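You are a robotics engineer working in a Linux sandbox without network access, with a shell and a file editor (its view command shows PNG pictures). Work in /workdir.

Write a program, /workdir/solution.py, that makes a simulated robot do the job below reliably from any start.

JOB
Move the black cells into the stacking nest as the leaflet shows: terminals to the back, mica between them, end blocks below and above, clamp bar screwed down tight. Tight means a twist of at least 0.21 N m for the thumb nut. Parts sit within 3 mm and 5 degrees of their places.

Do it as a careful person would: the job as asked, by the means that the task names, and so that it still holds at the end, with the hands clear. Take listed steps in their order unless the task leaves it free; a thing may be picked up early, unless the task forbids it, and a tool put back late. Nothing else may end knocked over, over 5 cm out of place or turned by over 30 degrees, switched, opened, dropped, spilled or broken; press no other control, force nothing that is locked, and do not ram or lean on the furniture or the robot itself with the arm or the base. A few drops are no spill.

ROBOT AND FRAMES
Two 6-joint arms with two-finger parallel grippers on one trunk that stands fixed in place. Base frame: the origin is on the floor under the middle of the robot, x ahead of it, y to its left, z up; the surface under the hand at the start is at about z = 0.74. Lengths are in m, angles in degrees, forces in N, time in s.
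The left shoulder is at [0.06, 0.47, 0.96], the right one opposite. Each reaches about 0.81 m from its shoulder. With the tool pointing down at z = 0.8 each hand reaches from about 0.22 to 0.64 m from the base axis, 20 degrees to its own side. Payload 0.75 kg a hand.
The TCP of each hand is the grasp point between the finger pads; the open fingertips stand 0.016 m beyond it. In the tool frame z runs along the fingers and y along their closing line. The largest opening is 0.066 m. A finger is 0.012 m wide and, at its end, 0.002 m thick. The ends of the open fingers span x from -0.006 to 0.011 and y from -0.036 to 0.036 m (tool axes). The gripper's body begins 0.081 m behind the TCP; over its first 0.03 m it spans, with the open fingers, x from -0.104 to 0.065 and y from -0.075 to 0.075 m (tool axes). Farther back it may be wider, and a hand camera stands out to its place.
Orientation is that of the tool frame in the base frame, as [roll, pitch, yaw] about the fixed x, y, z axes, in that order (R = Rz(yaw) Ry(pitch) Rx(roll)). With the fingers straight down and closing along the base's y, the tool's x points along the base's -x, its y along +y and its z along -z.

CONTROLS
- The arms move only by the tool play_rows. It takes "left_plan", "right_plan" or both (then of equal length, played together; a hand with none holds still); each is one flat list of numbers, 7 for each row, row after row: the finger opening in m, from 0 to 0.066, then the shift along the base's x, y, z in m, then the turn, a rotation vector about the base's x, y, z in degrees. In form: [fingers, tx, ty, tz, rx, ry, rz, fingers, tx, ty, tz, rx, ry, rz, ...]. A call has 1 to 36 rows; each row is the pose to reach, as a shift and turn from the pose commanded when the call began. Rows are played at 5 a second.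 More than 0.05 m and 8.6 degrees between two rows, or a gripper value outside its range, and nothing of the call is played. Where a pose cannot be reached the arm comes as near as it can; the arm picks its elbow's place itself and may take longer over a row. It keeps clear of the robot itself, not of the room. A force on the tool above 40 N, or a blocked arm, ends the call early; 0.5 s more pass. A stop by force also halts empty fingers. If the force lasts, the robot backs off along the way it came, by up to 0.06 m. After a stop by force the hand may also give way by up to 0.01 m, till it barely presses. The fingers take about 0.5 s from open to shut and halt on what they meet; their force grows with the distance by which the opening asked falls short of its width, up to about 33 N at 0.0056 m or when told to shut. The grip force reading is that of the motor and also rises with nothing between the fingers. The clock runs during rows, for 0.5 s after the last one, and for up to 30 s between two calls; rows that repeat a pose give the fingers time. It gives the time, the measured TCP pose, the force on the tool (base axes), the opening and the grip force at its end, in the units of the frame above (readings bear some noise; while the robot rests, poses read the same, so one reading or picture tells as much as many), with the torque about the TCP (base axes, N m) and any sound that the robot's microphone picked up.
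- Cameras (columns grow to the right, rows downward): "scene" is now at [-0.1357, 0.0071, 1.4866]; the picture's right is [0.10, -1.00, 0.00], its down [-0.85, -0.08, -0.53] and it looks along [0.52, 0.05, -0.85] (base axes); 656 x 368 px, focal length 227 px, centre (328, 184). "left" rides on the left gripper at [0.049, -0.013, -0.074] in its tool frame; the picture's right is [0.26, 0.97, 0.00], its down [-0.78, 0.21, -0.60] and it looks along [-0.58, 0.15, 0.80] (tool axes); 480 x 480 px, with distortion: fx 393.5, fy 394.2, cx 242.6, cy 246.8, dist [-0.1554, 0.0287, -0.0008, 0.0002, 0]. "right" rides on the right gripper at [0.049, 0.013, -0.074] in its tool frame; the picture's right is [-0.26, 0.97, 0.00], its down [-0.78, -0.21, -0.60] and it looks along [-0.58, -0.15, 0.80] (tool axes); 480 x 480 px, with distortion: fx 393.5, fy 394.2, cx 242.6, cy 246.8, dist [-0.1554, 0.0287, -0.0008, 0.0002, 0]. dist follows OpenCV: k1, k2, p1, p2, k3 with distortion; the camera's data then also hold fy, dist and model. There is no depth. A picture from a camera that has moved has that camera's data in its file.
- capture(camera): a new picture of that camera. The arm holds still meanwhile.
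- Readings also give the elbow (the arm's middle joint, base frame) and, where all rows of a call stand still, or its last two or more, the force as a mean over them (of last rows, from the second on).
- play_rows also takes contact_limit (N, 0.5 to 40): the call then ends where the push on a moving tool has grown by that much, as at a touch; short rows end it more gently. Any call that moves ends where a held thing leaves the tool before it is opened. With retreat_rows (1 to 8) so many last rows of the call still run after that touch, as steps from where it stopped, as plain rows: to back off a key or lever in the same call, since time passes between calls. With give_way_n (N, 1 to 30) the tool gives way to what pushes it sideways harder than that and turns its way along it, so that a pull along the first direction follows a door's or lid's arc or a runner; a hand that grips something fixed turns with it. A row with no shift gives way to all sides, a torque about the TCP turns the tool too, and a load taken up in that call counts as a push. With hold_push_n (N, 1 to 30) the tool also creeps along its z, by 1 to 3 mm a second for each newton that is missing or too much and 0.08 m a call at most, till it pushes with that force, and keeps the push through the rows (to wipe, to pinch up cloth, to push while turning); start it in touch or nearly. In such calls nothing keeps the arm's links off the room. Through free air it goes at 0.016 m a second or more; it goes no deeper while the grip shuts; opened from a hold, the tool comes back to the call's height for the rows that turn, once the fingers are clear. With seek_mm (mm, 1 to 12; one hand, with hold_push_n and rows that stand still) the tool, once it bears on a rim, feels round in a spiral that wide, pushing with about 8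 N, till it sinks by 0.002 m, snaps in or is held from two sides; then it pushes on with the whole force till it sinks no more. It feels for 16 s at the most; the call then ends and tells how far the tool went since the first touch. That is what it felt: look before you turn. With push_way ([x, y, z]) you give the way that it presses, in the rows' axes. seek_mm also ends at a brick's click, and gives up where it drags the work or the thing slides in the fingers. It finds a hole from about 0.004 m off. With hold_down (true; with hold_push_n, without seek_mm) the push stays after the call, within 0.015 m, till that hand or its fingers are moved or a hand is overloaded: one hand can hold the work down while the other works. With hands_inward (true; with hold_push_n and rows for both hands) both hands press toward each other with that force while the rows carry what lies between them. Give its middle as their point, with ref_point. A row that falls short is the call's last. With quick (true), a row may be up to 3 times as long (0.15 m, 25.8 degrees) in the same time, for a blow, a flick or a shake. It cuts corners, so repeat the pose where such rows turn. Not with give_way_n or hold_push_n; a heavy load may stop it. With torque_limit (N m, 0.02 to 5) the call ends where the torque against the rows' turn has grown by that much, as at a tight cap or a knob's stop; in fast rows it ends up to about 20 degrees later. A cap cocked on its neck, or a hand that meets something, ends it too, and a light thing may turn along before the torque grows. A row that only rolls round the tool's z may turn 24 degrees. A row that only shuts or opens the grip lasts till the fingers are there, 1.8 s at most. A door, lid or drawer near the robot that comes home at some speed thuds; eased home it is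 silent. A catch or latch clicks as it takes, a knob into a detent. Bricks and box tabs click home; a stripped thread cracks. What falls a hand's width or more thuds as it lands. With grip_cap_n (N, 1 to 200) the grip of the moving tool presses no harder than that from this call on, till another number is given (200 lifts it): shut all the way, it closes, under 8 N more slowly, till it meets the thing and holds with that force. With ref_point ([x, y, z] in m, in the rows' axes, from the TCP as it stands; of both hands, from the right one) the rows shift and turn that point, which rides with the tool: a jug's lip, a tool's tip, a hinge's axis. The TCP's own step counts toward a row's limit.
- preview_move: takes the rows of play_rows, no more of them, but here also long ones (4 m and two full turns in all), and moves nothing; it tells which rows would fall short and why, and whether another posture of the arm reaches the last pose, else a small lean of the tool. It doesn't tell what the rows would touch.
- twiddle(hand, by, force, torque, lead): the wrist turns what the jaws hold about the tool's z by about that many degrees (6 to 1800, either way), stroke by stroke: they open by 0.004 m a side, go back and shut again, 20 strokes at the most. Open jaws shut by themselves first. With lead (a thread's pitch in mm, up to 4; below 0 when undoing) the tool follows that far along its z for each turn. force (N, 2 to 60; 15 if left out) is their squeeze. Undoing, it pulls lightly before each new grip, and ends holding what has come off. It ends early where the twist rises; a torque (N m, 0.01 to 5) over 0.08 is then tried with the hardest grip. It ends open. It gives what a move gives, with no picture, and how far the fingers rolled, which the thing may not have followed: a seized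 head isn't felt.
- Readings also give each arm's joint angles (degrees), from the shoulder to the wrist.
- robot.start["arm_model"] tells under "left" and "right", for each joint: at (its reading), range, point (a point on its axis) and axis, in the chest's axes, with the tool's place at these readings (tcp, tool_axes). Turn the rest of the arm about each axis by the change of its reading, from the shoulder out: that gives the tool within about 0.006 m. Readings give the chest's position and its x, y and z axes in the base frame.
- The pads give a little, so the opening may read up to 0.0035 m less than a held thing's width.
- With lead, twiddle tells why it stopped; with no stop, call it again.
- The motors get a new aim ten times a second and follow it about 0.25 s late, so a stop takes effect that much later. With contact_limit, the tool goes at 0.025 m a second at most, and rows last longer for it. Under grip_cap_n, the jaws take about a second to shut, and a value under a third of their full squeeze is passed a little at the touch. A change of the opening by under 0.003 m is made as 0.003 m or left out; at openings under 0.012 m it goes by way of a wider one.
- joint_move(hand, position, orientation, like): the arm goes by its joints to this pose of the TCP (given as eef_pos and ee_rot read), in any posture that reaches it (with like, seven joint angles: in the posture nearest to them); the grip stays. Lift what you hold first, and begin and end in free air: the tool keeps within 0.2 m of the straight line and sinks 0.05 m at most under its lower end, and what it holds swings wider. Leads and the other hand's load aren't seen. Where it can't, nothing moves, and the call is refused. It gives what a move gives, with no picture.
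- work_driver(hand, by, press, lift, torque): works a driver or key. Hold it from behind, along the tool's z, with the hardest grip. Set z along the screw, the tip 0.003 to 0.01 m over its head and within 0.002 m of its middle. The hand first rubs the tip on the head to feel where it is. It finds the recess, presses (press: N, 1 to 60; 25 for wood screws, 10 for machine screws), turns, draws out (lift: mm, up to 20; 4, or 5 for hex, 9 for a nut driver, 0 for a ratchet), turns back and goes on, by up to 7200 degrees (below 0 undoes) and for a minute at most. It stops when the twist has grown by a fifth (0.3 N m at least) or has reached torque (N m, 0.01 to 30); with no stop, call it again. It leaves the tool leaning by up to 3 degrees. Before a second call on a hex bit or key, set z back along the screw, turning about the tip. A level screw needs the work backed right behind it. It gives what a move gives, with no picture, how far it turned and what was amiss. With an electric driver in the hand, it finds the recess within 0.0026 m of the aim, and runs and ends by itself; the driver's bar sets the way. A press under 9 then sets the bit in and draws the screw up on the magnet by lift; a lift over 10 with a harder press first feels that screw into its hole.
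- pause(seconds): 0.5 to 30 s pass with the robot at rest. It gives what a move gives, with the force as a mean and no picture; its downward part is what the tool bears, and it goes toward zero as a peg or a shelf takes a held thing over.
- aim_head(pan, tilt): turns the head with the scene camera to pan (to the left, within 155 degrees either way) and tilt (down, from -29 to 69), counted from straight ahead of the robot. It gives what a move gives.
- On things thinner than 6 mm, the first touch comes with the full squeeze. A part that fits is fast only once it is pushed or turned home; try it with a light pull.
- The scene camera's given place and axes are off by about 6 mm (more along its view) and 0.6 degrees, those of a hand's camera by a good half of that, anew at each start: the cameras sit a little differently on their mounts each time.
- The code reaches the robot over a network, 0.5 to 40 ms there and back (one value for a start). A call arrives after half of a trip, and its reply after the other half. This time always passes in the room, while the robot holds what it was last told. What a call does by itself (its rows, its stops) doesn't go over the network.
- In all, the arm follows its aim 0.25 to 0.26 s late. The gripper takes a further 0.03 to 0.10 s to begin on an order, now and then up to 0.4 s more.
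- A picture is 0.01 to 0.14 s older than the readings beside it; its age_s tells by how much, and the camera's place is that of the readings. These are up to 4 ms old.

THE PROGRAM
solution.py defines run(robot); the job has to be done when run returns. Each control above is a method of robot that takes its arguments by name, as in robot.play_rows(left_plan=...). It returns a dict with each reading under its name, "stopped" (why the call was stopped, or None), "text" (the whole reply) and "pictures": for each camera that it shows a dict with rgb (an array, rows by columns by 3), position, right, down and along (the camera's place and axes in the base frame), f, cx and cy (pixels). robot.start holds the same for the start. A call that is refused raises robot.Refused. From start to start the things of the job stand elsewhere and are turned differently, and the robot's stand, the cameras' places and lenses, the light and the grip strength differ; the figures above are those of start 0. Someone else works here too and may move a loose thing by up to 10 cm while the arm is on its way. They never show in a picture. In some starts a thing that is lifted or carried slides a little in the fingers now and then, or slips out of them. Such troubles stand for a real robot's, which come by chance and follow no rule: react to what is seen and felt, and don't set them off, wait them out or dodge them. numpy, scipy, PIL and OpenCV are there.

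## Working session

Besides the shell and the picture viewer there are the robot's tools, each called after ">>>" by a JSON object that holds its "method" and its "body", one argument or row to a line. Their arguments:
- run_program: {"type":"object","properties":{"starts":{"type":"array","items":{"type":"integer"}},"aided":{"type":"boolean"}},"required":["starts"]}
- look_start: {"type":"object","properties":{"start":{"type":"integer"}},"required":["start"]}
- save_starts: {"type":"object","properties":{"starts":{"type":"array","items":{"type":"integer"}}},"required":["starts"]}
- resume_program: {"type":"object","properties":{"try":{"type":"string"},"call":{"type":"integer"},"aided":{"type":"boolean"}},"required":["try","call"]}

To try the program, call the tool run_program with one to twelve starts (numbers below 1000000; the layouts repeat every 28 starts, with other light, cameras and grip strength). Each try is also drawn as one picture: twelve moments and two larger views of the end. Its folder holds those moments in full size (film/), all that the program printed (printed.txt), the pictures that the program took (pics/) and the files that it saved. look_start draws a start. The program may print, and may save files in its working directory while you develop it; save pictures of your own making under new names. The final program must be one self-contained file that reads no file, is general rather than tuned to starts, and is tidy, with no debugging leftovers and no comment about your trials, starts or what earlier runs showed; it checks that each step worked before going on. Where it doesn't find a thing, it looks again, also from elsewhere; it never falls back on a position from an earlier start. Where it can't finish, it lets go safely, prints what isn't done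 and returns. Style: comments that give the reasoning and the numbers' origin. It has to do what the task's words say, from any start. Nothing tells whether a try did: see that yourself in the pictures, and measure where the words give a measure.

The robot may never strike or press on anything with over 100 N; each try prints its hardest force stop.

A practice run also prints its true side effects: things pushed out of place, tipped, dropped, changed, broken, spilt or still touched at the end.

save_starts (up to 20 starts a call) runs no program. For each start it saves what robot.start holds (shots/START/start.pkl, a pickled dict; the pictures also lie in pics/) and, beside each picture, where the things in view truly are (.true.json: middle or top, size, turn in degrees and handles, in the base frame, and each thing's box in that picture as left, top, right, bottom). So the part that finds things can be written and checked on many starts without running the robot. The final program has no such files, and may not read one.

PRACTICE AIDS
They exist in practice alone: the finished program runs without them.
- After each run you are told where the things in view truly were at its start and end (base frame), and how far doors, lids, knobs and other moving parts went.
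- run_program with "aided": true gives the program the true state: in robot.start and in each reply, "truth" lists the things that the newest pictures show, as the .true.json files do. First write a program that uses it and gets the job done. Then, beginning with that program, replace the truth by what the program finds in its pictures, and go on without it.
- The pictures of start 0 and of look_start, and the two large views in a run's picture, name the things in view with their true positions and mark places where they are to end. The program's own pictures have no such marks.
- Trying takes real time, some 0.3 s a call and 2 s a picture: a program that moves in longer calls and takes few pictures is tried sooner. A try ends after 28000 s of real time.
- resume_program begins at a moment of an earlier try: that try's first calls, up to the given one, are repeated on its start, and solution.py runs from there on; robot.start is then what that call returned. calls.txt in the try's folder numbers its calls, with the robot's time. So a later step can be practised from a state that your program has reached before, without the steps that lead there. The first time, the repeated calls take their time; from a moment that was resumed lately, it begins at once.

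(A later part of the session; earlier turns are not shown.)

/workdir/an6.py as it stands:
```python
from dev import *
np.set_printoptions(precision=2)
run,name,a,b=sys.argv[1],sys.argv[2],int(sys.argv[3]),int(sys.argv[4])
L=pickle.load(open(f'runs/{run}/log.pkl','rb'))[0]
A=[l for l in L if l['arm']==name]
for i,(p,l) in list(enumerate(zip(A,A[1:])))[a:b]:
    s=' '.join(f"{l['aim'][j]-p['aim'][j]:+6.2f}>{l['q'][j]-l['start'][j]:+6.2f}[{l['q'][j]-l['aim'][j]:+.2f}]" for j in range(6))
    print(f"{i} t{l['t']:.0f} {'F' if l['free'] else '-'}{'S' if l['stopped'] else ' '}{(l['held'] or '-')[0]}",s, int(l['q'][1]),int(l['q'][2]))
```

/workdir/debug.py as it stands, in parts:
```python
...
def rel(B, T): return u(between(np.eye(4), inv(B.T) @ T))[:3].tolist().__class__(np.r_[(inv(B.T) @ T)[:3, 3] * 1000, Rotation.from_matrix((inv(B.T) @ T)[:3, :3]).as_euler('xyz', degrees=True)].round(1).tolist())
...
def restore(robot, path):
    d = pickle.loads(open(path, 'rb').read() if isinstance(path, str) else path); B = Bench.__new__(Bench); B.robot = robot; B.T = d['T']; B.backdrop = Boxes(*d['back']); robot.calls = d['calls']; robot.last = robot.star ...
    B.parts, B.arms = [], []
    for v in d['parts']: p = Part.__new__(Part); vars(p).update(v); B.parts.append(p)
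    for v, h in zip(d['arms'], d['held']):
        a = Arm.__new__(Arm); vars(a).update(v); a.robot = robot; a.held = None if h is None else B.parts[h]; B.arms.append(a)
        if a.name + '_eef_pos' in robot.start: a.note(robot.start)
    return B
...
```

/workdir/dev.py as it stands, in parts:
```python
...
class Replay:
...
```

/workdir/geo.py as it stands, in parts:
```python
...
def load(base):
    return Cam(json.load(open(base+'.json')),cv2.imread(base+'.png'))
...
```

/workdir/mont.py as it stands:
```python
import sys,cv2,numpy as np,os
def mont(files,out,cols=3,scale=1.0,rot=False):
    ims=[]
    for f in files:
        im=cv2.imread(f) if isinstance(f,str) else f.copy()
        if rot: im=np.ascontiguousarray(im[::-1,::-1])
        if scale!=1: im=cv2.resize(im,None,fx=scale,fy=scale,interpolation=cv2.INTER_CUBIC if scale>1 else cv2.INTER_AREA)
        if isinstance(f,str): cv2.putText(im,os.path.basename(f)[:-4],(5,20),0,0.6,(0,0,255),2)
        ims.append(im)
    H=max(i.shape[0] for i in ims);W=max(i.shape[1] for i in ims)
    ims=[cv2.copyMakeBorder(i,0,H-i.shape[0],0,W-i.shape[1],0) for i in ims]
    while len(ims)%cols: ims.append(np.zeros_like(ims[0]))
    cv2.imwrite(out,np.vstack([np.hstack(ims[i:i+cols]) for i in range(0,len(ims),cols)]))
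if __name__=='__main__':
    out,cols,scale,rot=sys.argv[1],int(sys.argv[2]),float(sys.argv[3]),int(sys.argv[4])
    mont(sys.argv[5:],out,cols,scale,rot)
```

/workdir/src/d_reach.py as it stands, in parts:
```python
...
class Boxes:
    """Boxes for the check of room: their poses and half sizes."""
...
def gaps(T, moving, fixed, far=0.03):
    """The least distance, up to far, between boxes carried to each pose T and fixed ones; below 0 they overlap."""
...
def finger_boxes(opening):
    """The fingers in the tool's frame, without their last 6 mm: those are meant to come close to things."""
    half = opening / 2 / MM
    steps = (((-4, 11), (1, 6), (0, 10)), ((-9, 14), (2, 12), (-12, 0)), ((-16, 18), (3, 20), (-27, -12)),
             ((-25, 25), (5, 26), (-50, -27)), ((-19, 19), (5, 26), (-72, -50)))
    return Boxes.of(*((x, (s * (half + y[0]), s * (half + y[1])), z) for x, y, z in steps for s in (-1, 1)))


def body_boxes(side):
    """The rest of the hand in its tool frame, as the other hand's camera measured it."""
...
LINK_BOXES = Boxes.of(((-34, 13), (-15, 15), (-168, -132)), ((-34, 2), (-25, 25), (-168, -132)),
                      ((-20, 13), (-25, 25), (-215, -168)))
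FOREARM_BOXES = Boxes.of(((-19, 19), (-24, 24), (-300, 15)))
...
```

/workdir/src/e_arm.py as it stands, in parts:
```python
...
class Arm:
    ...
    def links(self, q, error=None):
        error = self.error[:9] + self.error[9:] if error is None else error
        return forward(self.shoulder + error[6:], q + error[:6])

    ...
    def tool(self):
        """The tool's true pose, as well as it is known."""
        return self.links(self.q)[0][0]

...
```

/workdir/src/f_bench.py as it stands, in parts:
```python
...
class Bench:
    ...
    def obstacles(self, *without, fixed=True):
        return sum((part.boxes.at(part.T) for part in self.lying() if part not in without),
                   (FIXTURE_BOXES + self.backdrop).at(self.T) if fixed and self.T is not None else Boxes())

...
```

View /workdir/runs/017_start26/film.png

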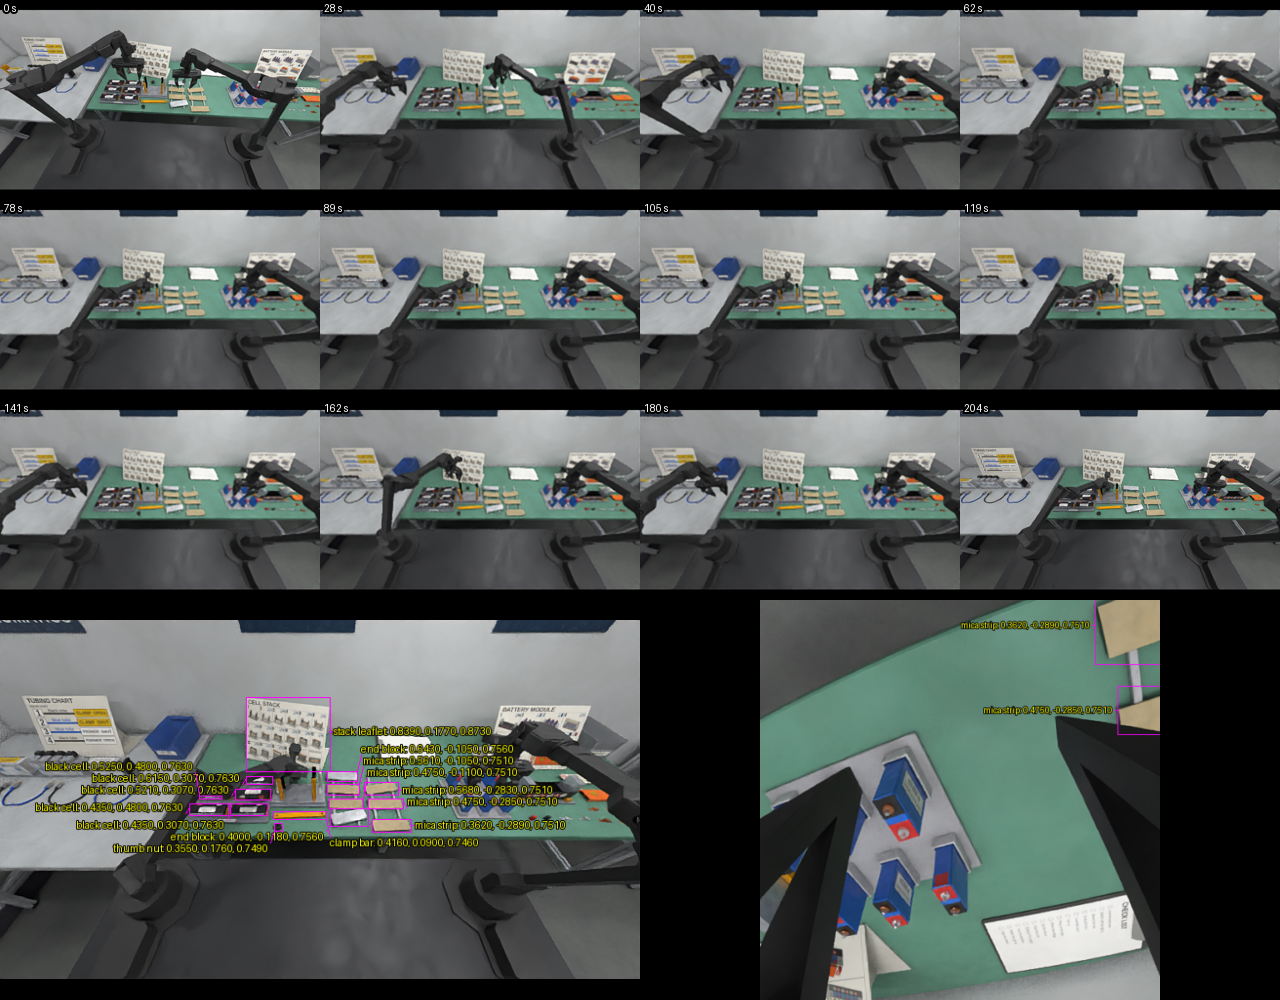

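```bash
cd /workdir; python3 an6.py 017_start26 left 3 16; cat > an9.py <<'EOF'
from dev import *
L,S,BF=pickle.load(open('runs/017_start26/log.pkl','rb'))
st=[b for b in BF if b[0]==7][0]
B=restore(Replay(None),st[1]); arm=B.arms[0]; part=B.parts[st[3]]
A=[l for l in L if l['arm']=='left']
ob=B.obstacles(part)
for l in A[6:14]:
    q=l['q']; tool,link,fore=arm.links(q)
    print(l['t'],rel(B,tool[0]),q,l['force'],[round(float(gaps(T,bx,ob)[0])*1000,1) for T,bx in((tool,finger_boxes(0.03)),(tool,body_boxes(1)),(link,LINK_BOXES),(fore,FOREARM_BOXES))], 'wrist',rel(B,fore[0])[:3])
bb=body_boxes(1); tool=arm.links(A[9]['q'])[0]
for i in range(len(bb.T)):
    g=[float(gaps(tool,Boxes(bb.T[i],bb.half[i]),Boxes(ob.T[j],ob.half[j]))[0]) for j in range(len(ob.T))]; j=np.argmin(g); print(i,g[j]*1000,rel(B,ob.T[j]),ob.half[j]*1000)
EOF
python3 an9.py; ls runs/017_start26/film
```

```text
3 t49 F - +48.48>+47.96[-0.35] -30.16>-29.74[+0.96] +29.07>+28.81[+0.20]  -2.32> -2.26[+0.10] -11.24>-11.40[-0.04]  -1.68> -1.88[-0.09] -5 105
4 t62 F - -40.90>-40.55[+0.01] +79.84>+79.11[+0.22] -71.27>-71.34[+0.13] +26.49>+26.95[+0.56] -35.63>-35.66[-0.08] -42.69>-42.29[+0.31] 73 33
5 t63 F -  +0.78> +0.50[-0.24]  +1.25> +1.67[+0.60]  -1.05> -0.93[+0.27]  -0.49> -0.90[+0.08]  +0.16> +0.28[-0.04]  -0.37> -0.28[+0.50] 75 32
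6 t64 F -  +0.03> +0.00[-0.27]  -0.80> -0.01[+1.39]  +0.51> +0.02[-0.22]  +0.00> +0.06[+0.15]  +0.00> +0.05[+0.01]  -0.20> -0.29[+0.41] 75 33
7 t65 F -  +0.03> -0.02[-0.32]  -0.21> +0.01[+1.61]  +0.25> -0.02[-0.48]  +0.00> +0.06[+0.21]  +0.00> +0.06[+0.07]  +0.00> -0.14[+0.27] 75 32
8 t67 F -  +0.11> +0.37[+0.01]  +3.02> +1.92[+0.44]  -1.03> -0.34[+0.32]  +0.31> +0.26[+0.07]  -1.52> -1.24[+0.18]  -0.87> -0.96[+0.32] 77 32
9 t68 F -  -0.35> -0.11[+0.25]  +0.00> +0.13[+0.57]  +0.00> -0.12[+0.21]  +0.18> +0.02[-0.09]  -0.17> -0.14[+0.20]  +0.00> -0.19[+0.13] 77 32
10 t71 -Sn  +0.19> +0.06[+0.05]  -1.16> -0.38[+1.51]  +0.70> +0.43[-0.37]  -0.77> -0.65[+0.10]  +0.34> -0.12[-0.03]  +1.03> +1.18[+0.21] 77 32
11 t72 FSn  -0.12> +0.02[+0.19]  -0.03> -0.03[+1.51]  -0.46> -0.10[-0.01]  -0.33> -0.33[+0.10]  +0.32> +0.32[-0.03]  +0.89> +0.89[+0.21] 77 32
12 t74 FSn  -0.00> -0.00[+0.19]  +0.85> -0.21[+0.46]  +0.74> +0.38[-0.37]  -0.15> -0.26[-0.02]  -0.53> -0.33[+0.17]  +1.34> +1.47[+0.35] 76 33
13 t75 FSn  +0.04> +0.04[+0.19]  +0.03> +0.03[+0.46]  -0.26> -0.26[-0.37]  -0.86> -0.86[-0.02]  +0.45> +0.45[+0.17]  +2.01> +2.01[+0.35] 76 32
14 t76 FSn  +0.00> +0.00[+0.19]  -0.19> -0.19[+0.46]  +0.01> +0.01[-0.37]  -1.04> -1.04[-0.02]  +0.48> +0.48[+0.17]  +2.79> +2.79[+0.35] 76 32
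15 t78 FSn  +0.09> +0.09[+0.19]  -0.02> -0.02[+0.46]  -0.83> -0.83[-0.37]  -0.70> -0.70[-0.02]  +1.66> +1.66[+0.17]  +1.14> +1.14[+0.35] 76 31
63.1 [114.2, 25.9, 41.0, -179.8, 35.5, 174.2] [-35.5  75.3  33.   25.9  44.4 -42.7] [-5.5, 3.5, 2.0] [16.9, 7.4, 9.5, 30.0] wrist [-1.1, 38.2, 203.6]
64.1 [114.2, 26.2, 41.0, -179.7, 35.5, 174.5] [-35.5  75.3  33.   25.9  44.5 -43. ] [4.8, -5.3, -0.6] [16.7, 7.2, 9.4, 30.0] wrist [-1.1, 38.2, 203.6]
65.0 [114.1, 26.2, 41.0, -179.7, 35.5, 174.6] [-35.6  75.3  33.   26.   44.5 -43.1] [6.8, -5.6, -0.9] [16.6, 7.1, 9.5, 30.0] wrist [-1.2, 38.0, 203.6]
66.9 [115.5, 30.2, 22.7, -179.3, 35.2, 175.3] [-35.1  77.2  32.8  26.2  43.1 -43.9] [-3.7, 2.9, 3.4] [8.0, 8.0, 4.3, 20.1] wrist [1.0, 41.9, 185.9]
67.8 [115.2, 28.7, 22.1, -179.1, 35.3, 175.4] [-35.2  77.3  32.7  26.2  43.  -44.1] [-2.5, 2.5, 1.8] [7.3, 7.4, 5.4, 20.0] wrist [0.5, 40.9, 185.1]
70.8 [114.2, 27.9, 23.1, -179.4, 35.0, 174.6] [-35.2  77.1  32.8  25.6  43.1 -43. ] [7.2, -3.9, -2.7] [8.4, 7.7, 5.7, 21.1] wrist [0.4, 40.9, 186.7]
72.2 [113.7, 28.1, 23.4, -179.8, 34.7, 173.9] [-35.2  77.   32.7  25.3  43.4 -42.1] [7.4, -5.1, -3.1] [8.9, 7.7, 5.6, 21.6] wrist [0.7, 41.0, 187.5]
73.5 [113.1, 27.4, 23.6, 179.6, 34.7, 172.3] [-35.2  76.8  33.1  25.   43.1 -40.6] [8.3, -4.4, -3.2] [9.0, 7.8, 5.6, 21.5] wrist [0.2, 41.2, 187.7]
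0 8.048455310143309 [45.0, 71.5, 46.0, 0.0, 0.0, 0.0] [ 7.   2.5 24. ]
1 9.409266862400575 [32.7, 71.7, 86.5, 0.0, 0.0, 0.0] [ 5.8  8.3 64.5]
2 30.0 [0.0, 0.0, -25.0, 0.0, 0.0, 0.0] [600. 900.  25.]
3 30.0 [0.0, 0.0, -25.0, 0.0, 0.0, 0.0] [600. 900.  25.]
4 24.832439541600095 [0.0, 0.0, 11.0, 0.0, 0.0, 0.0] [ 55. 117.  11.]
00_0s.png
01_28s.png
02_40s.png
03_62s.png
04_78s.png
05_89s.png
06_105s.png
07_119s.png
08_141s.png
09_162s.png
10_180s.png
11_204s.png
```

```bash
cd /workdir; ls; wc -l src/*.py; cat src/a_head.py src/b_vision.py
```

```text
__pycache__
an3.py
an4.py
an5.py
an6.py
an7.py
an8.py
an9.py
build.sh
debug.py
dev.py
edit.py
ex10.py
ex11.py
ex2.py
ex3.py
ex4.py
ex5.py
ex6.py
ex7.py
ex8.py
ex9.py
ex_base.py
exlib.py
fingfit.py
geo.py
geofit.py
geofit2.py
geofit3.py
gripfit.py
kin.py
lf.py
mont.py
pics
pl1.py
pl2.py
pl3.py
runs
shots
solution.py
src
st1.py
start0
sv1.py
sv2.py
sv3.py
sv4.py
t1.py
t2.py
t3.py
t4.py
t5.py
t6.py
tmp
zz.py
   79 src/a_head.py
  325 src/b_vision.py
   60 src/c_shapes.py
  143 src/d_reach.py
  143 src/e_arm.py
  182 src/f_bench.py
  197 src/g_find.py
  180 src/g_plan.py
  163 src/h_handle.py
   82 src/i_screw.py
  116 src/j_job.py
 1670 total
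"""Stack six cells with mica and end blocks in the stacking nest and clamp them."""
import itertools

import cv2
import numpy as np
from scipy.linalg import block_diag
from scipy.ndimage import maximum_filter
from scipy.optimize import linprog
from scipy.spatial import ConvexHull
from scipy.spatial.transform import Rotation

# ---------------------------------------------------------------------------
# Poses are 4 x 4 matrices. Lengths are in m, angles in degrees.
# ---------------------------------------------------------------------------
MM = 0.001


def pose(p=(0, 0, 0), R=None):
    T = np.eye(4)
    T[:3, 3] = p
    if R is not None:
        T[:3, :3] = R
    return T


def shift(x=0.0, y=0.0, z=0.0):
    return pose((x, y, z))


def turn(axis, degrees):
    c, s = np.cos(np.radians(degrees)), np.sin(np.radians(degrees))
    i, j = {"x": (1, 2), "y": (2, 0), "z": (0, 1)}[axis]
    T = np.eye(4)
    T[i, i], T[i, j], T[j, i], T[j, j] = c, -s, s, c
    return T


def inv(T):
    return pose(-T[:3, :3].T @ T[:3, 3], T[:3, :3].T)


def apply(T, points):
    return np.asarray(points, float) @ T[:3, :3].T + T[:3, 3]


def nudged(T, step):
    """T shifted by step[:3] and turned about its own origin by step[3:] (rad, outer axes)."""
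    return pose(T[:3, 3] + step[:3], cv2.Rodrigues(np.array(step[3:], float))[0] @ T[:3, :3])


def between(A, B):
    """The step for which nudged(A, step) is B."""
    return np.r_[B[:3, 3] - A[:3, 3], Rotation.from_matrix(B[:3, :3] @ A[:3, :3].T).as_rotvec()]


def about(point, T):
    """The motion T, made about a point in place of the origin."""
    return pose(point) @ T @ pose(-np.asarray(point))


def heading(T):
    return np.degrees(np.arctan2(T[1, 0], T[0, 0]))


def upright(T):
    return pose(T[:3, 3]) @ turn("z", heading(T))


def wrap(degrees, period=360.0):
    return (degrees + period / 2) % period - period / 2


def spread(mm, degrees):
    """Standard deviations of a pose, as a step."""
    return np.r_[np.broadcast_to(mm, 3) * MM, np.radians(np.broadcast_to(degrees, 3))]


def raised(T, height):
    return shift(z=height) @ T


# ---------------------------------------------------------------------------
# Seeing: the known shapes are drawn into a picture and moved until their
# outlines lie on the picture's edges.
# ---------------------------------------------------------------------------
# Colour of each stuff as (log brightness, red against green, green against
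# blue), see Picture.colour, and how much its brightness varies with the gloss.
STUFFS = {
    "unknown": ((5.0, 0.0, 0.0), 9.0),
    "green": ((4.94, -0.90, 0.18), 0.20),
    "orange": ((5.04, 0.95, 1.60), 0.30),
    "tan": ((5.25, 0.42, 0.36), 0.20),
    "black": ((3.95, 0.00, 0.00), 0.35),
    "finger": ((3.85, 0.00, 0.05), 0.20),
    "grey": ((4.80, 0.00, -0.06), 0.15),
    "metal": ((5.25, 0.00, -0.05), 0.30),
    "white": ((5.45, 0.00, 0.00), 0.15),
    "red": ((4.85, 2.90, 0.00), 0.25),
}
STUFF = {name: i for i, name in enumerate(STUFFS)}
COLOUR = np.array([c for c, _ in STUFFS.values()])
COLOUR_SD = np.array([(sd, 0.15 + sd * (sd > 1), 0.15 + sd * (sd > 1)) for _, sd in STUFFS.values()])


class Solid:
    """The convex hull of some points, of one stuff."""

    def __init__(self, points, stuff, outline=True):
        self.points = np.array(points, float)
        self.stuff = STUFF[stuff]
        self.outline = outline          # False: it only hides what is behind it
        hull = ConvexHull(self.points)
        _, first, face = np.unique(np.round(hull.equations, 5) + 0.0, axis=0, return_index=True,
                                   return_inverse=True)
        self.planes = hull.equations[first]
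        edges = [(*np.delete(corners, k), face[i], face[j])
                 for i, corners in enumerate(hull.simplices)
                 for k, j in enumerate(hull.neighbors[i]) if i < j and face[i] != face[j]]
        self.edges = np.array(edges)


def box(x, y, z, stuff, outline=True):
    """A box from ranges in mm."""
    return Solid(np.array(list(itertools.product(x, y, z))) * MM, stuff, outline)


def cylinder(x, y, radius, z, stuff, outline=True, sides=24):
    """An upright cylinder, in mm."""
    a = np.arange(sides) * 2 * np.pi / sides
    return Solid([(MM * (x + radius * np.cos(t)), MM * (y + radius * np.sin(t)), MM * h) for t in a for h in z],
                 stuff, outline)


class Thing:
    """Solids at a pose. With a spread the pose is fitted, else it is taken as known.

    The pose of a thing that rides with the camera is in the tool's frame."""

    def __init__(self, solids, T, sd=None, rides=False):
        self.solids, self.T, self.sd, self.rides = solids, T, sd, rides
        self.expected = T
        self.seen = self.matched = 0    # outline points in view, and those found on an edge
        self.sd_left = sd

    @property
    def share(self):
        """The share of its outline that was found; a few points alone count for little."""
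        return self.matched / (self.seen + 5)

    @property
    def merit(self):
        """What speaks for this pose: the outline points found, less those that are missed."""
        return 2 * self.matched - self.seen


class Picture:
    """A camera's picture, freed of its distortion."""

    def __init__(self, data):
        rgb = np.ascontiguousarray(data["rgb"])
        self.f, self.centre = data["f"], np.array([data["cx"], data["cy"]], float)
        self.valid = np.ones(rgb.shape[:2], bool)
        if "dist" in data:
            rim = 24                    # px that the corners move out
            K = np.array([[self.f, 0, data["cx"]], [0, data["fy"], data["cy"]], [0, 0, 1]])
            self.centre += rim
            flat = np.array([[self.f, 0, self.centre[0]], [0, self.f, self.centre[1]], [0, 0, 1]])
            size = (rgb.shape[1] + 2 * rim, rgb.shape[0] + 2 * rim)
            mx, my = cv2.initUndistortRectifyMap(K, np.array(data["dist"], float), None, flat, size, cv2.CV_32FC1)
            self.valid = (mx > 1) & (my > 1) & (mx < rgb.shape[1] - 2) & (my < rgb.shape[0] - 2)
            rgb = cv2.remap(rgb, mx, my, cv2.INTER_CUBIC, borderMode=cv2.BORDER_REPLICATE)
        self.rgb = rgb.astype(np.float32)
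        self.size = np.array(rgb.shape[1::-1])
        R, G, B = cv2.split(cv2.GaussianBlur(self.rgb, (0, 0), 0.7))
        self.colour = cv2.merge([np.log((R + G + B) / 3 + 25), 6 * (R - G) / (R + G + 40), 3 * (G - B) / (G + B + 40)])
        u, _, vt = np.linalg.svd(np.array([data["right"], data["down"], data["along"]], float).T)
        self.T = pose(data["position"], u @ vt)
        # Reaches are given for a hand's camera; the head's shows the bench about four times as coarsely.
        self.scale = 1.0 if "dist" in data else 0.25

    def stuffs(self):
        """The likeliest stuff at each pixel. The bench's green tells the light's strength and cast."""
        green = (self.colour[..., 1] < -0.45) & (abs(self.colour[..., 2] - 0.2) < 0.4) & (self.colour[..., 0] > 4.3)
        light = np.median(self.colour[green], 0) - COLOUR[STUFF["green"]] if green.sum() > 500 else 0
        plain = np.array([STUFF[name] for name in ("green", "orange", "tan", "black", "grey", "metal", "red")])
        return plain[np.argmin([(((self.colour - light - COLOUR[s]) / COLOUR_SD[s]) ** 2).sum(-1) for s in plain], 0)]

    def pixel(self, X):
        return X[..., :2] / np.maximum(X[..., 2:], 1e-3) * self.f + self.centre

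    def ray(self, uv):
        uv = np.asarray(uv, float)
        return np.concatenate([(uv - self.centre) / self.f, np.ones(uv.shape[:-1] + (1,))], -1)

    def inside(self, uv):
        i = np.clip(np.round(uv), 0, self.size - 1).astype(int)
        return ((uv > 1) & (uv < self.size - 2)).all(-1) & self.valid[i[..., 1], i[..., 0]]


def pick(image, uv):
    """The image's values at rows of points."""
    return cv2.remap(image, np.asarray(uv, np.float32), None, cv2.INTER_LINEAR, borderMode=cv2.BORDER_REPLICATE)


class View:
    """Things before a camera.

    tool is the pose that carries the camera, doubt its covariance, mount the camera's pose on it."""

    NEAR = 0.02                         # nothing is drawn nearer to the camera than this

    def __init__(self, picture, things, tool, mount, doubt):
        self.picture, self.things, self.tool, self.mount, self.doubt = picture, things, tool, mount, doubt
        self.expected = tool

    def relative(self, thing):
        return inv(self.mount) @ (thing.T if thing.rides else inv(self.tool) @ thing.T)

    def cast(self, uv):
        """Depth, stuff and thing (-1 for none) that the rays through these pixels meet first."""
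        rays = self.picture.ray(uv)
        depth, stuff, owner = np.full(len(uv), 9.0), np.zeros(len(uv), int), np.full(len(uv), -1)
        for n, thing in enumerate(self.things):
            T = self.relative(thing)
            eye = inv(T)[:3, 3]
            for solid in thing.solids:
                X = apply(T, solid.points)
                if X[:, 2].max() < self.NEAR:
                    continue
                some = np.arange(len(uv))
                if X[:, 2].min() > 0.002:
                    corners = self.picture.pixel(X)
                    lo, hi = corners.min(0), corners.max(0)
                    some = np.flatnonzero((uv[:, 0] > lo[0]) & (uv[:, 0] < hi[0])
                                          & (uv[:, 1] > lo[1]) & (uv[:, 1] < hi[1]))
                    if not len(some):
                        continue
                rate = rays[some] @ (T[:3, :3] @ solid.planes[:, :3].T) + 1e-12
                t = -(solid.planes[:, :3] @ eye + solid.planes[:, 3]) / rate
                enter, leave = np.where(rate < 0, t, 0).max(1), np.where(rate > 0, t, 9).min(1)
                hit = (enter < leave) & (enter < depth[some])
                depth[some[hit]], stuff[some[hit]], owner[some[hit]] = enter[hit], solid.stuff, n
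        return depth, stuff, owner

    def outlines(self, step=5.0, only=None):
        """Points every step px along the visible borders between stuffs that differ clearly."""
        pic, ends, who = self.picture, [], []
        step, clear = max(step * pic.scale, 2), max(2.5 * pic.scale, 1.5)
        for n, thing in enumerate(self.things):
            if only not in (None, thing):
                continue
            T = self.relative(thing)
            eye = inv(T)[:3, 3]
            for k, solid in enumerate(thing.solids):
                if solid.outline:
                    facing = solid.planes[:, :3] @ eye + solid.planes[:, 3] > 0
                    e = np.flatnonzero(facing[solid.edges[:, 2]] | facing[solid.edges[:, 3]])
                    ends.append(apply(T, solid.points)[solid.edges[e, :2]])
                    who.append(np.c_[np.full(len(e), n), np.full(len(e), k), e])
        ends, who = np.concatenate(ends), np.concatenate(who)
        # Cut each edge to the part that is in view.
        lo, hi = np.zeros(len(ends)), np.ones(len(ends))
        left, right = pic.ray([[0, 0], pic.size])
        for normal, offset in (((0, 0, 1), self.NEAR), ((1, 0, -left[0]), 0), ((-1, 0, right[0]), 0),
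                               ((0, 1, -left[1]), 0), ((0, -1, right[1]), 0)):
            a, b = (ends @ np.array(normal, float) - offset).T
            t = a / (a - b + 1e-12)
            lo, hi = np.where(a < 0, np.maximum(lo, np.where(b < 0, 2, t)), lo), np.where(b < 0, np.minimum(hi, t), hi)
        keep = lo < hi
        ends, who, lo, hi = ends[keep], who[keep], lo[keep, None], hi[keep, None]
        A, B = (ends[:, 0] + t * (ends[:, 1] - ends[:, 0]) for t in (lo, hi))
        along = pic.pixel(B) - pic.pixel(A)
        length = np.linalg.norm(along, axis=1) + 1e-9
        count = (length / step + 0.6).astype(int)
        i = np.repeat(np.arange(len(A)), count)
        s = (np.arange(len(i)) - np.repeat(np.cumsum(count) - count, count) + 0.5) / count[i]
        t = (s / B[i, 2] / (s / B[i, 2] + (1 - s) / A[i, 2]))[:, None]
        X, who = A[i] + t * (B[i] - A[i]), who[i]
        uv, normal = pic.pixel(X), (along[:, ::-1] * (1, -1) / length[:, None])[i]
        # A border counts where this edge makes it and both stuffs reach on for some pixels.
        offsets = np.array([0.15, -0.15, clear, -clear])[:, None, None]
        depth, stuff, owner = (v.reshape(4, -1) for v in self.cast((uv + offsets * normal).reshape(-1, 2)))
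        nearest = depth[:2].min(0)
        mean, var = COLOUR[stuff[0]] - COLOUR[stuff[1]], COLOUR_SD[stuff[0]] ** 2 + COLOUR_SD[stuff[1]] ** 2
        contrast = (mean ** 2 / var).sum(1)
        mine = np.where(depth[0] < depth[1], owner[0], owner[1]) == who[:, 0]
        good = ((abs(nearest - X[:, 2]) < 1.2 * MM) & mine & (stuff[0] == stuff[2]) & (stuff[1] == stuff[3])
                & (contrast > 1.5) & pic.inside(uv + 3 * normal) & pic.inside(uv - 3 * normal))
        poses = np.array([inv(self.relative(thing)) for thing in self.things])[who[good, 0]]
        return {"local": np.einsum("nij,nj->ni", poses[:, :3, :3], X[good]) + poses[:, :3, 3],
                "thing": who[good, 0], "edge": who[good, 1:], "uv": uv[good], "normal": normal[good],
                "probe": (mean / var / np.maximum(contrast, 1e-9)[:, None])[good],
                "stuffs": stuff[:2, good].T}

    def find_edges(self, marks, reach):
        """For each outline point: where across it the expected change of colour is, and how sure that is."""
        pic = self.picture
        s = np.arange(-reach - 3, reach + 3.1)
        line = marks["uv"][:, None] + s[:, None] * marks["normal"][:, None]
        level = np.einsum("nsc,nc->ns", pick(pic.colour, line), marks["probe"])
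        jump = (level[:, 5:-1] - level[:, 1:-5] + 2 * (level[:, 4:-2] - level[:, 2:-4])) / 2.4
        peak = np.ones(jump.shape, bool)
        peak[:, 1:] &= jump[:, 1:] >= jump[:, :-1]
        peak[:, :-1] &= jump[:, :-1] >= jump[:, 1:]
        merit = np.minimum(jump, 0.9) * np.exp(-0.5 * (s[3:-3] / (0.9 * reach)) ** 2) * peak * pic.inside(line[:, 3:-3])
        best = merit.argmax(1)
        sure = np.clip((jump[np.arange(len(best)), best] - 0.08) / 0.35, 0, 1) * (merit.max(1) > 0)
        # To a fraction of a pixel: the share of either side's colour on a short line across the edge.
        across = s[3:-3][best][:, None] + np.linspace(-2.5, 2.5, 11)
        rgb = pick(pic.rgb, marks["uv"][:, None] + across[..., None] * marks["normal"][:, None])
        slope = np.einsum("nsc,nc->ns", np.diff(rgb, axis=1), rgb[:, -1] - rgb[:, 0])
        slope = np.maximum(slope - 0.3 * slope.max(1, keepdims=True), 0) + 1e-9
        found = (slope * (across[:, 1:] - 0.25)).sum(1) / slope.sum(1)
        return marks["uv"] + found[:, None] * marks["normal"], sure

    def residuals(self, marks, target, free):
        """Distances (px) of the outline points from their edges, and their slopes by all free poses."""
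        res, J = np.zeros(len(target)), np.zeros((len(target), 6 + 6 * len(free)))
        for n in np.unique(marks["thing"]):
            thing, m = self.things[n], marks["thing"] == n
            camera = self.mount if thing.rides else self.tool @ self.mount
            P = apply(thing.T, marks["local"][m])
            X, normal = apply(inv(camera), P), marks["normal"][m]
            res[m] = ((self.picture.pixel(X) - target[m]) * normal).sum(1)
            g = np.c_[normal, -(normal * X[:, :2]).sum(1) / X[:, 2]] * (self.picture.f / X[:, 2:]) @ camera[:3, :3].T
            if not thing.rides:
                J[m, :6] = -np.c_[g, np.cross(P - self.tool[:3, 3], g)]
            if n in free:
                k = 6 + 6 * free.index(n)
                J[m, k:k + 6] = np.c_[g, np.cross(P - thing.T[:3, 3], g)]
        return res, J

    def fit(self, only=None):
        """Move the tool and the free things, or only one thing, until the outlines lie on the edges."""
        free = [n for n, thing in enumerate(self.things) if thing.sd is not None and only in (None, thing)]
        H = prior = block_diag(np.linalg.inv(self.doubt), *(np.diag(self.things[n].sd ** -2.0) for n in free))
        first = 6 if only else 0
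        for reach in np.maximum(np.round(self.picture.scale * np.array([14, 9, 6, 4, 3])), 2):
            marks = self.outlines(only=only)
            if not len(marks["uv"]):
                break
            target, sure = self.find_edges(marks, reach)
            for scale in (0.6 * reach, 0.35 * reach, 0.25 * reach):
                res, J = self.residuals(marks, target, free)
                # Neighbouring points err together, so each counts as if it were good to 1.5 px only.
                weight = sure / (1 + (res / scale) ** 2) ** 2 / max(1.5, 0.4 * reach) ** 2
                off = np.concatenate([between(self.expected, self.tool)]
                                     + [between(self.things[n].expected, self.things[n].T) for n in free])
                H = J.T @ (weight[:, None] * J) + prior
                step = np.zeros(len(H))
                step[first:] = -np.linalg.solve(H[first:, first:], (J.T @ (weight * res) + prior @ off)[first:])
                self.tool = nudged(self.tool, step[:6])
                for k, n in enumerate(free):
                    self.things[n].T = nudged(self.things[n].T, step[6 + 6 * k:12 + 6 * k])
            on_edge = (abs(self.residuals(marks, target, free)[0]) < 1.5) & (sure > 0.15)
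            for n, thing in enumerate(self.things):
                if only in (None, thing):
                    thing.seen, thing.matched = (marks["thing"] == n).sum(), on_edge[marks["thing"] == n].sum()
        covariance = np.linalg.inv(H)
        self.doubt_left = covariance[:6, :6]
        for k, n in enumerate(free):
            self.things[n].sd_left = np.sqrt(np.diag(covariance))[6 + 6 * k:12 + 6 * k]
        return self

    def best_shift(self, marks, reach, rolls, width):
        """The roll (degrees) and shift (px) in the picture that lay the outline points best on their edges."""
        soft = cv2.GaussianBlur(self.picture.colour, (0, 0), 0.5 * width)
        line = np.arange(-int(reach / width), int(reach / width) + 0.1) * width
        shifts = np.stack(np.meshgrid(line, line), -1).reshape(-1, 2)
        middle = marks["uv"].mean(0)
        best = (-np.inf, 0.0, np.zeros(2), middle)
        for roll in rolls:
            uv = (marks["uv"] - middle) @ turn("z", roll)[:2, :2].T + middle
            uv = uv[:, None] + shifts
            side = width * marks["normal"][:, None]
            jump = np.einsum("nsc,nc->ns", pick(soft, uv + side) - pick(soft, uv - side), marks["probe"])
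            merit = np.clip(jump, -0.3, 0.7).mean(0) - 0.03 * (shifts ** 2).sum(1) / reach ** 2
            if merit.max() > best[0]:
                best = (merit.max(), roll, shifts[merit.argmax()], middle)
        return best

    def search(self, reach, rolls=(0,), thing=None, width=3.0):
        """A coarse search that brings the tool, or else one thing, near enough for fit."""
        marks = self.outlines(10.0 if thing is None else 5.0, thing)
        index = [n for n, other in enumerate(self.things) if (other is thing if thing else not other.rides)]
        chosen = np.flatnonzero(np.isin(marks["thing"], index))
        if len(chosen) < 8:
            return 0.0
        marks = {key: value[chosen[::1 + len(chosen) // 400]] for key, value in marks.items()}
        merit, roll, move, middle = self.best_shift(marks, reach * self.picture.scale, rolls, max(width * self.picture.scale, 1.2))
        target = (marks["uv"] - middle) @ turn("z", roll)[:2, :2].T + middle + move
        free, prior = (index, np.diag(thing.sd ** -2.0)) if thing else ([], np.linalg.inv(self.doubt))
        for _ in range(3):
            parts = [self.residuals({**marks, "normal": np.tile(axis, (len(target), 1))}, target, free)
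                     for axis in np.eye(2)]
            res, J = np.concatenate([p[0] for p in parts]), np.concatenate([p[1] for p in parts])[:, -6:]
            off = between(thing.expected, thing.T) if thing else between(self.expected, self.tool)
            weight = 1 / len(target)
            step = -np.linalg.solve(weight * J.T @ J + prior, weight * J.T @ res + prior @ off)
            if thing:
                thing.T = nudged(thing.T, step)
            else:
                self.tool = nudged(self.tool, step)
        return merit
```

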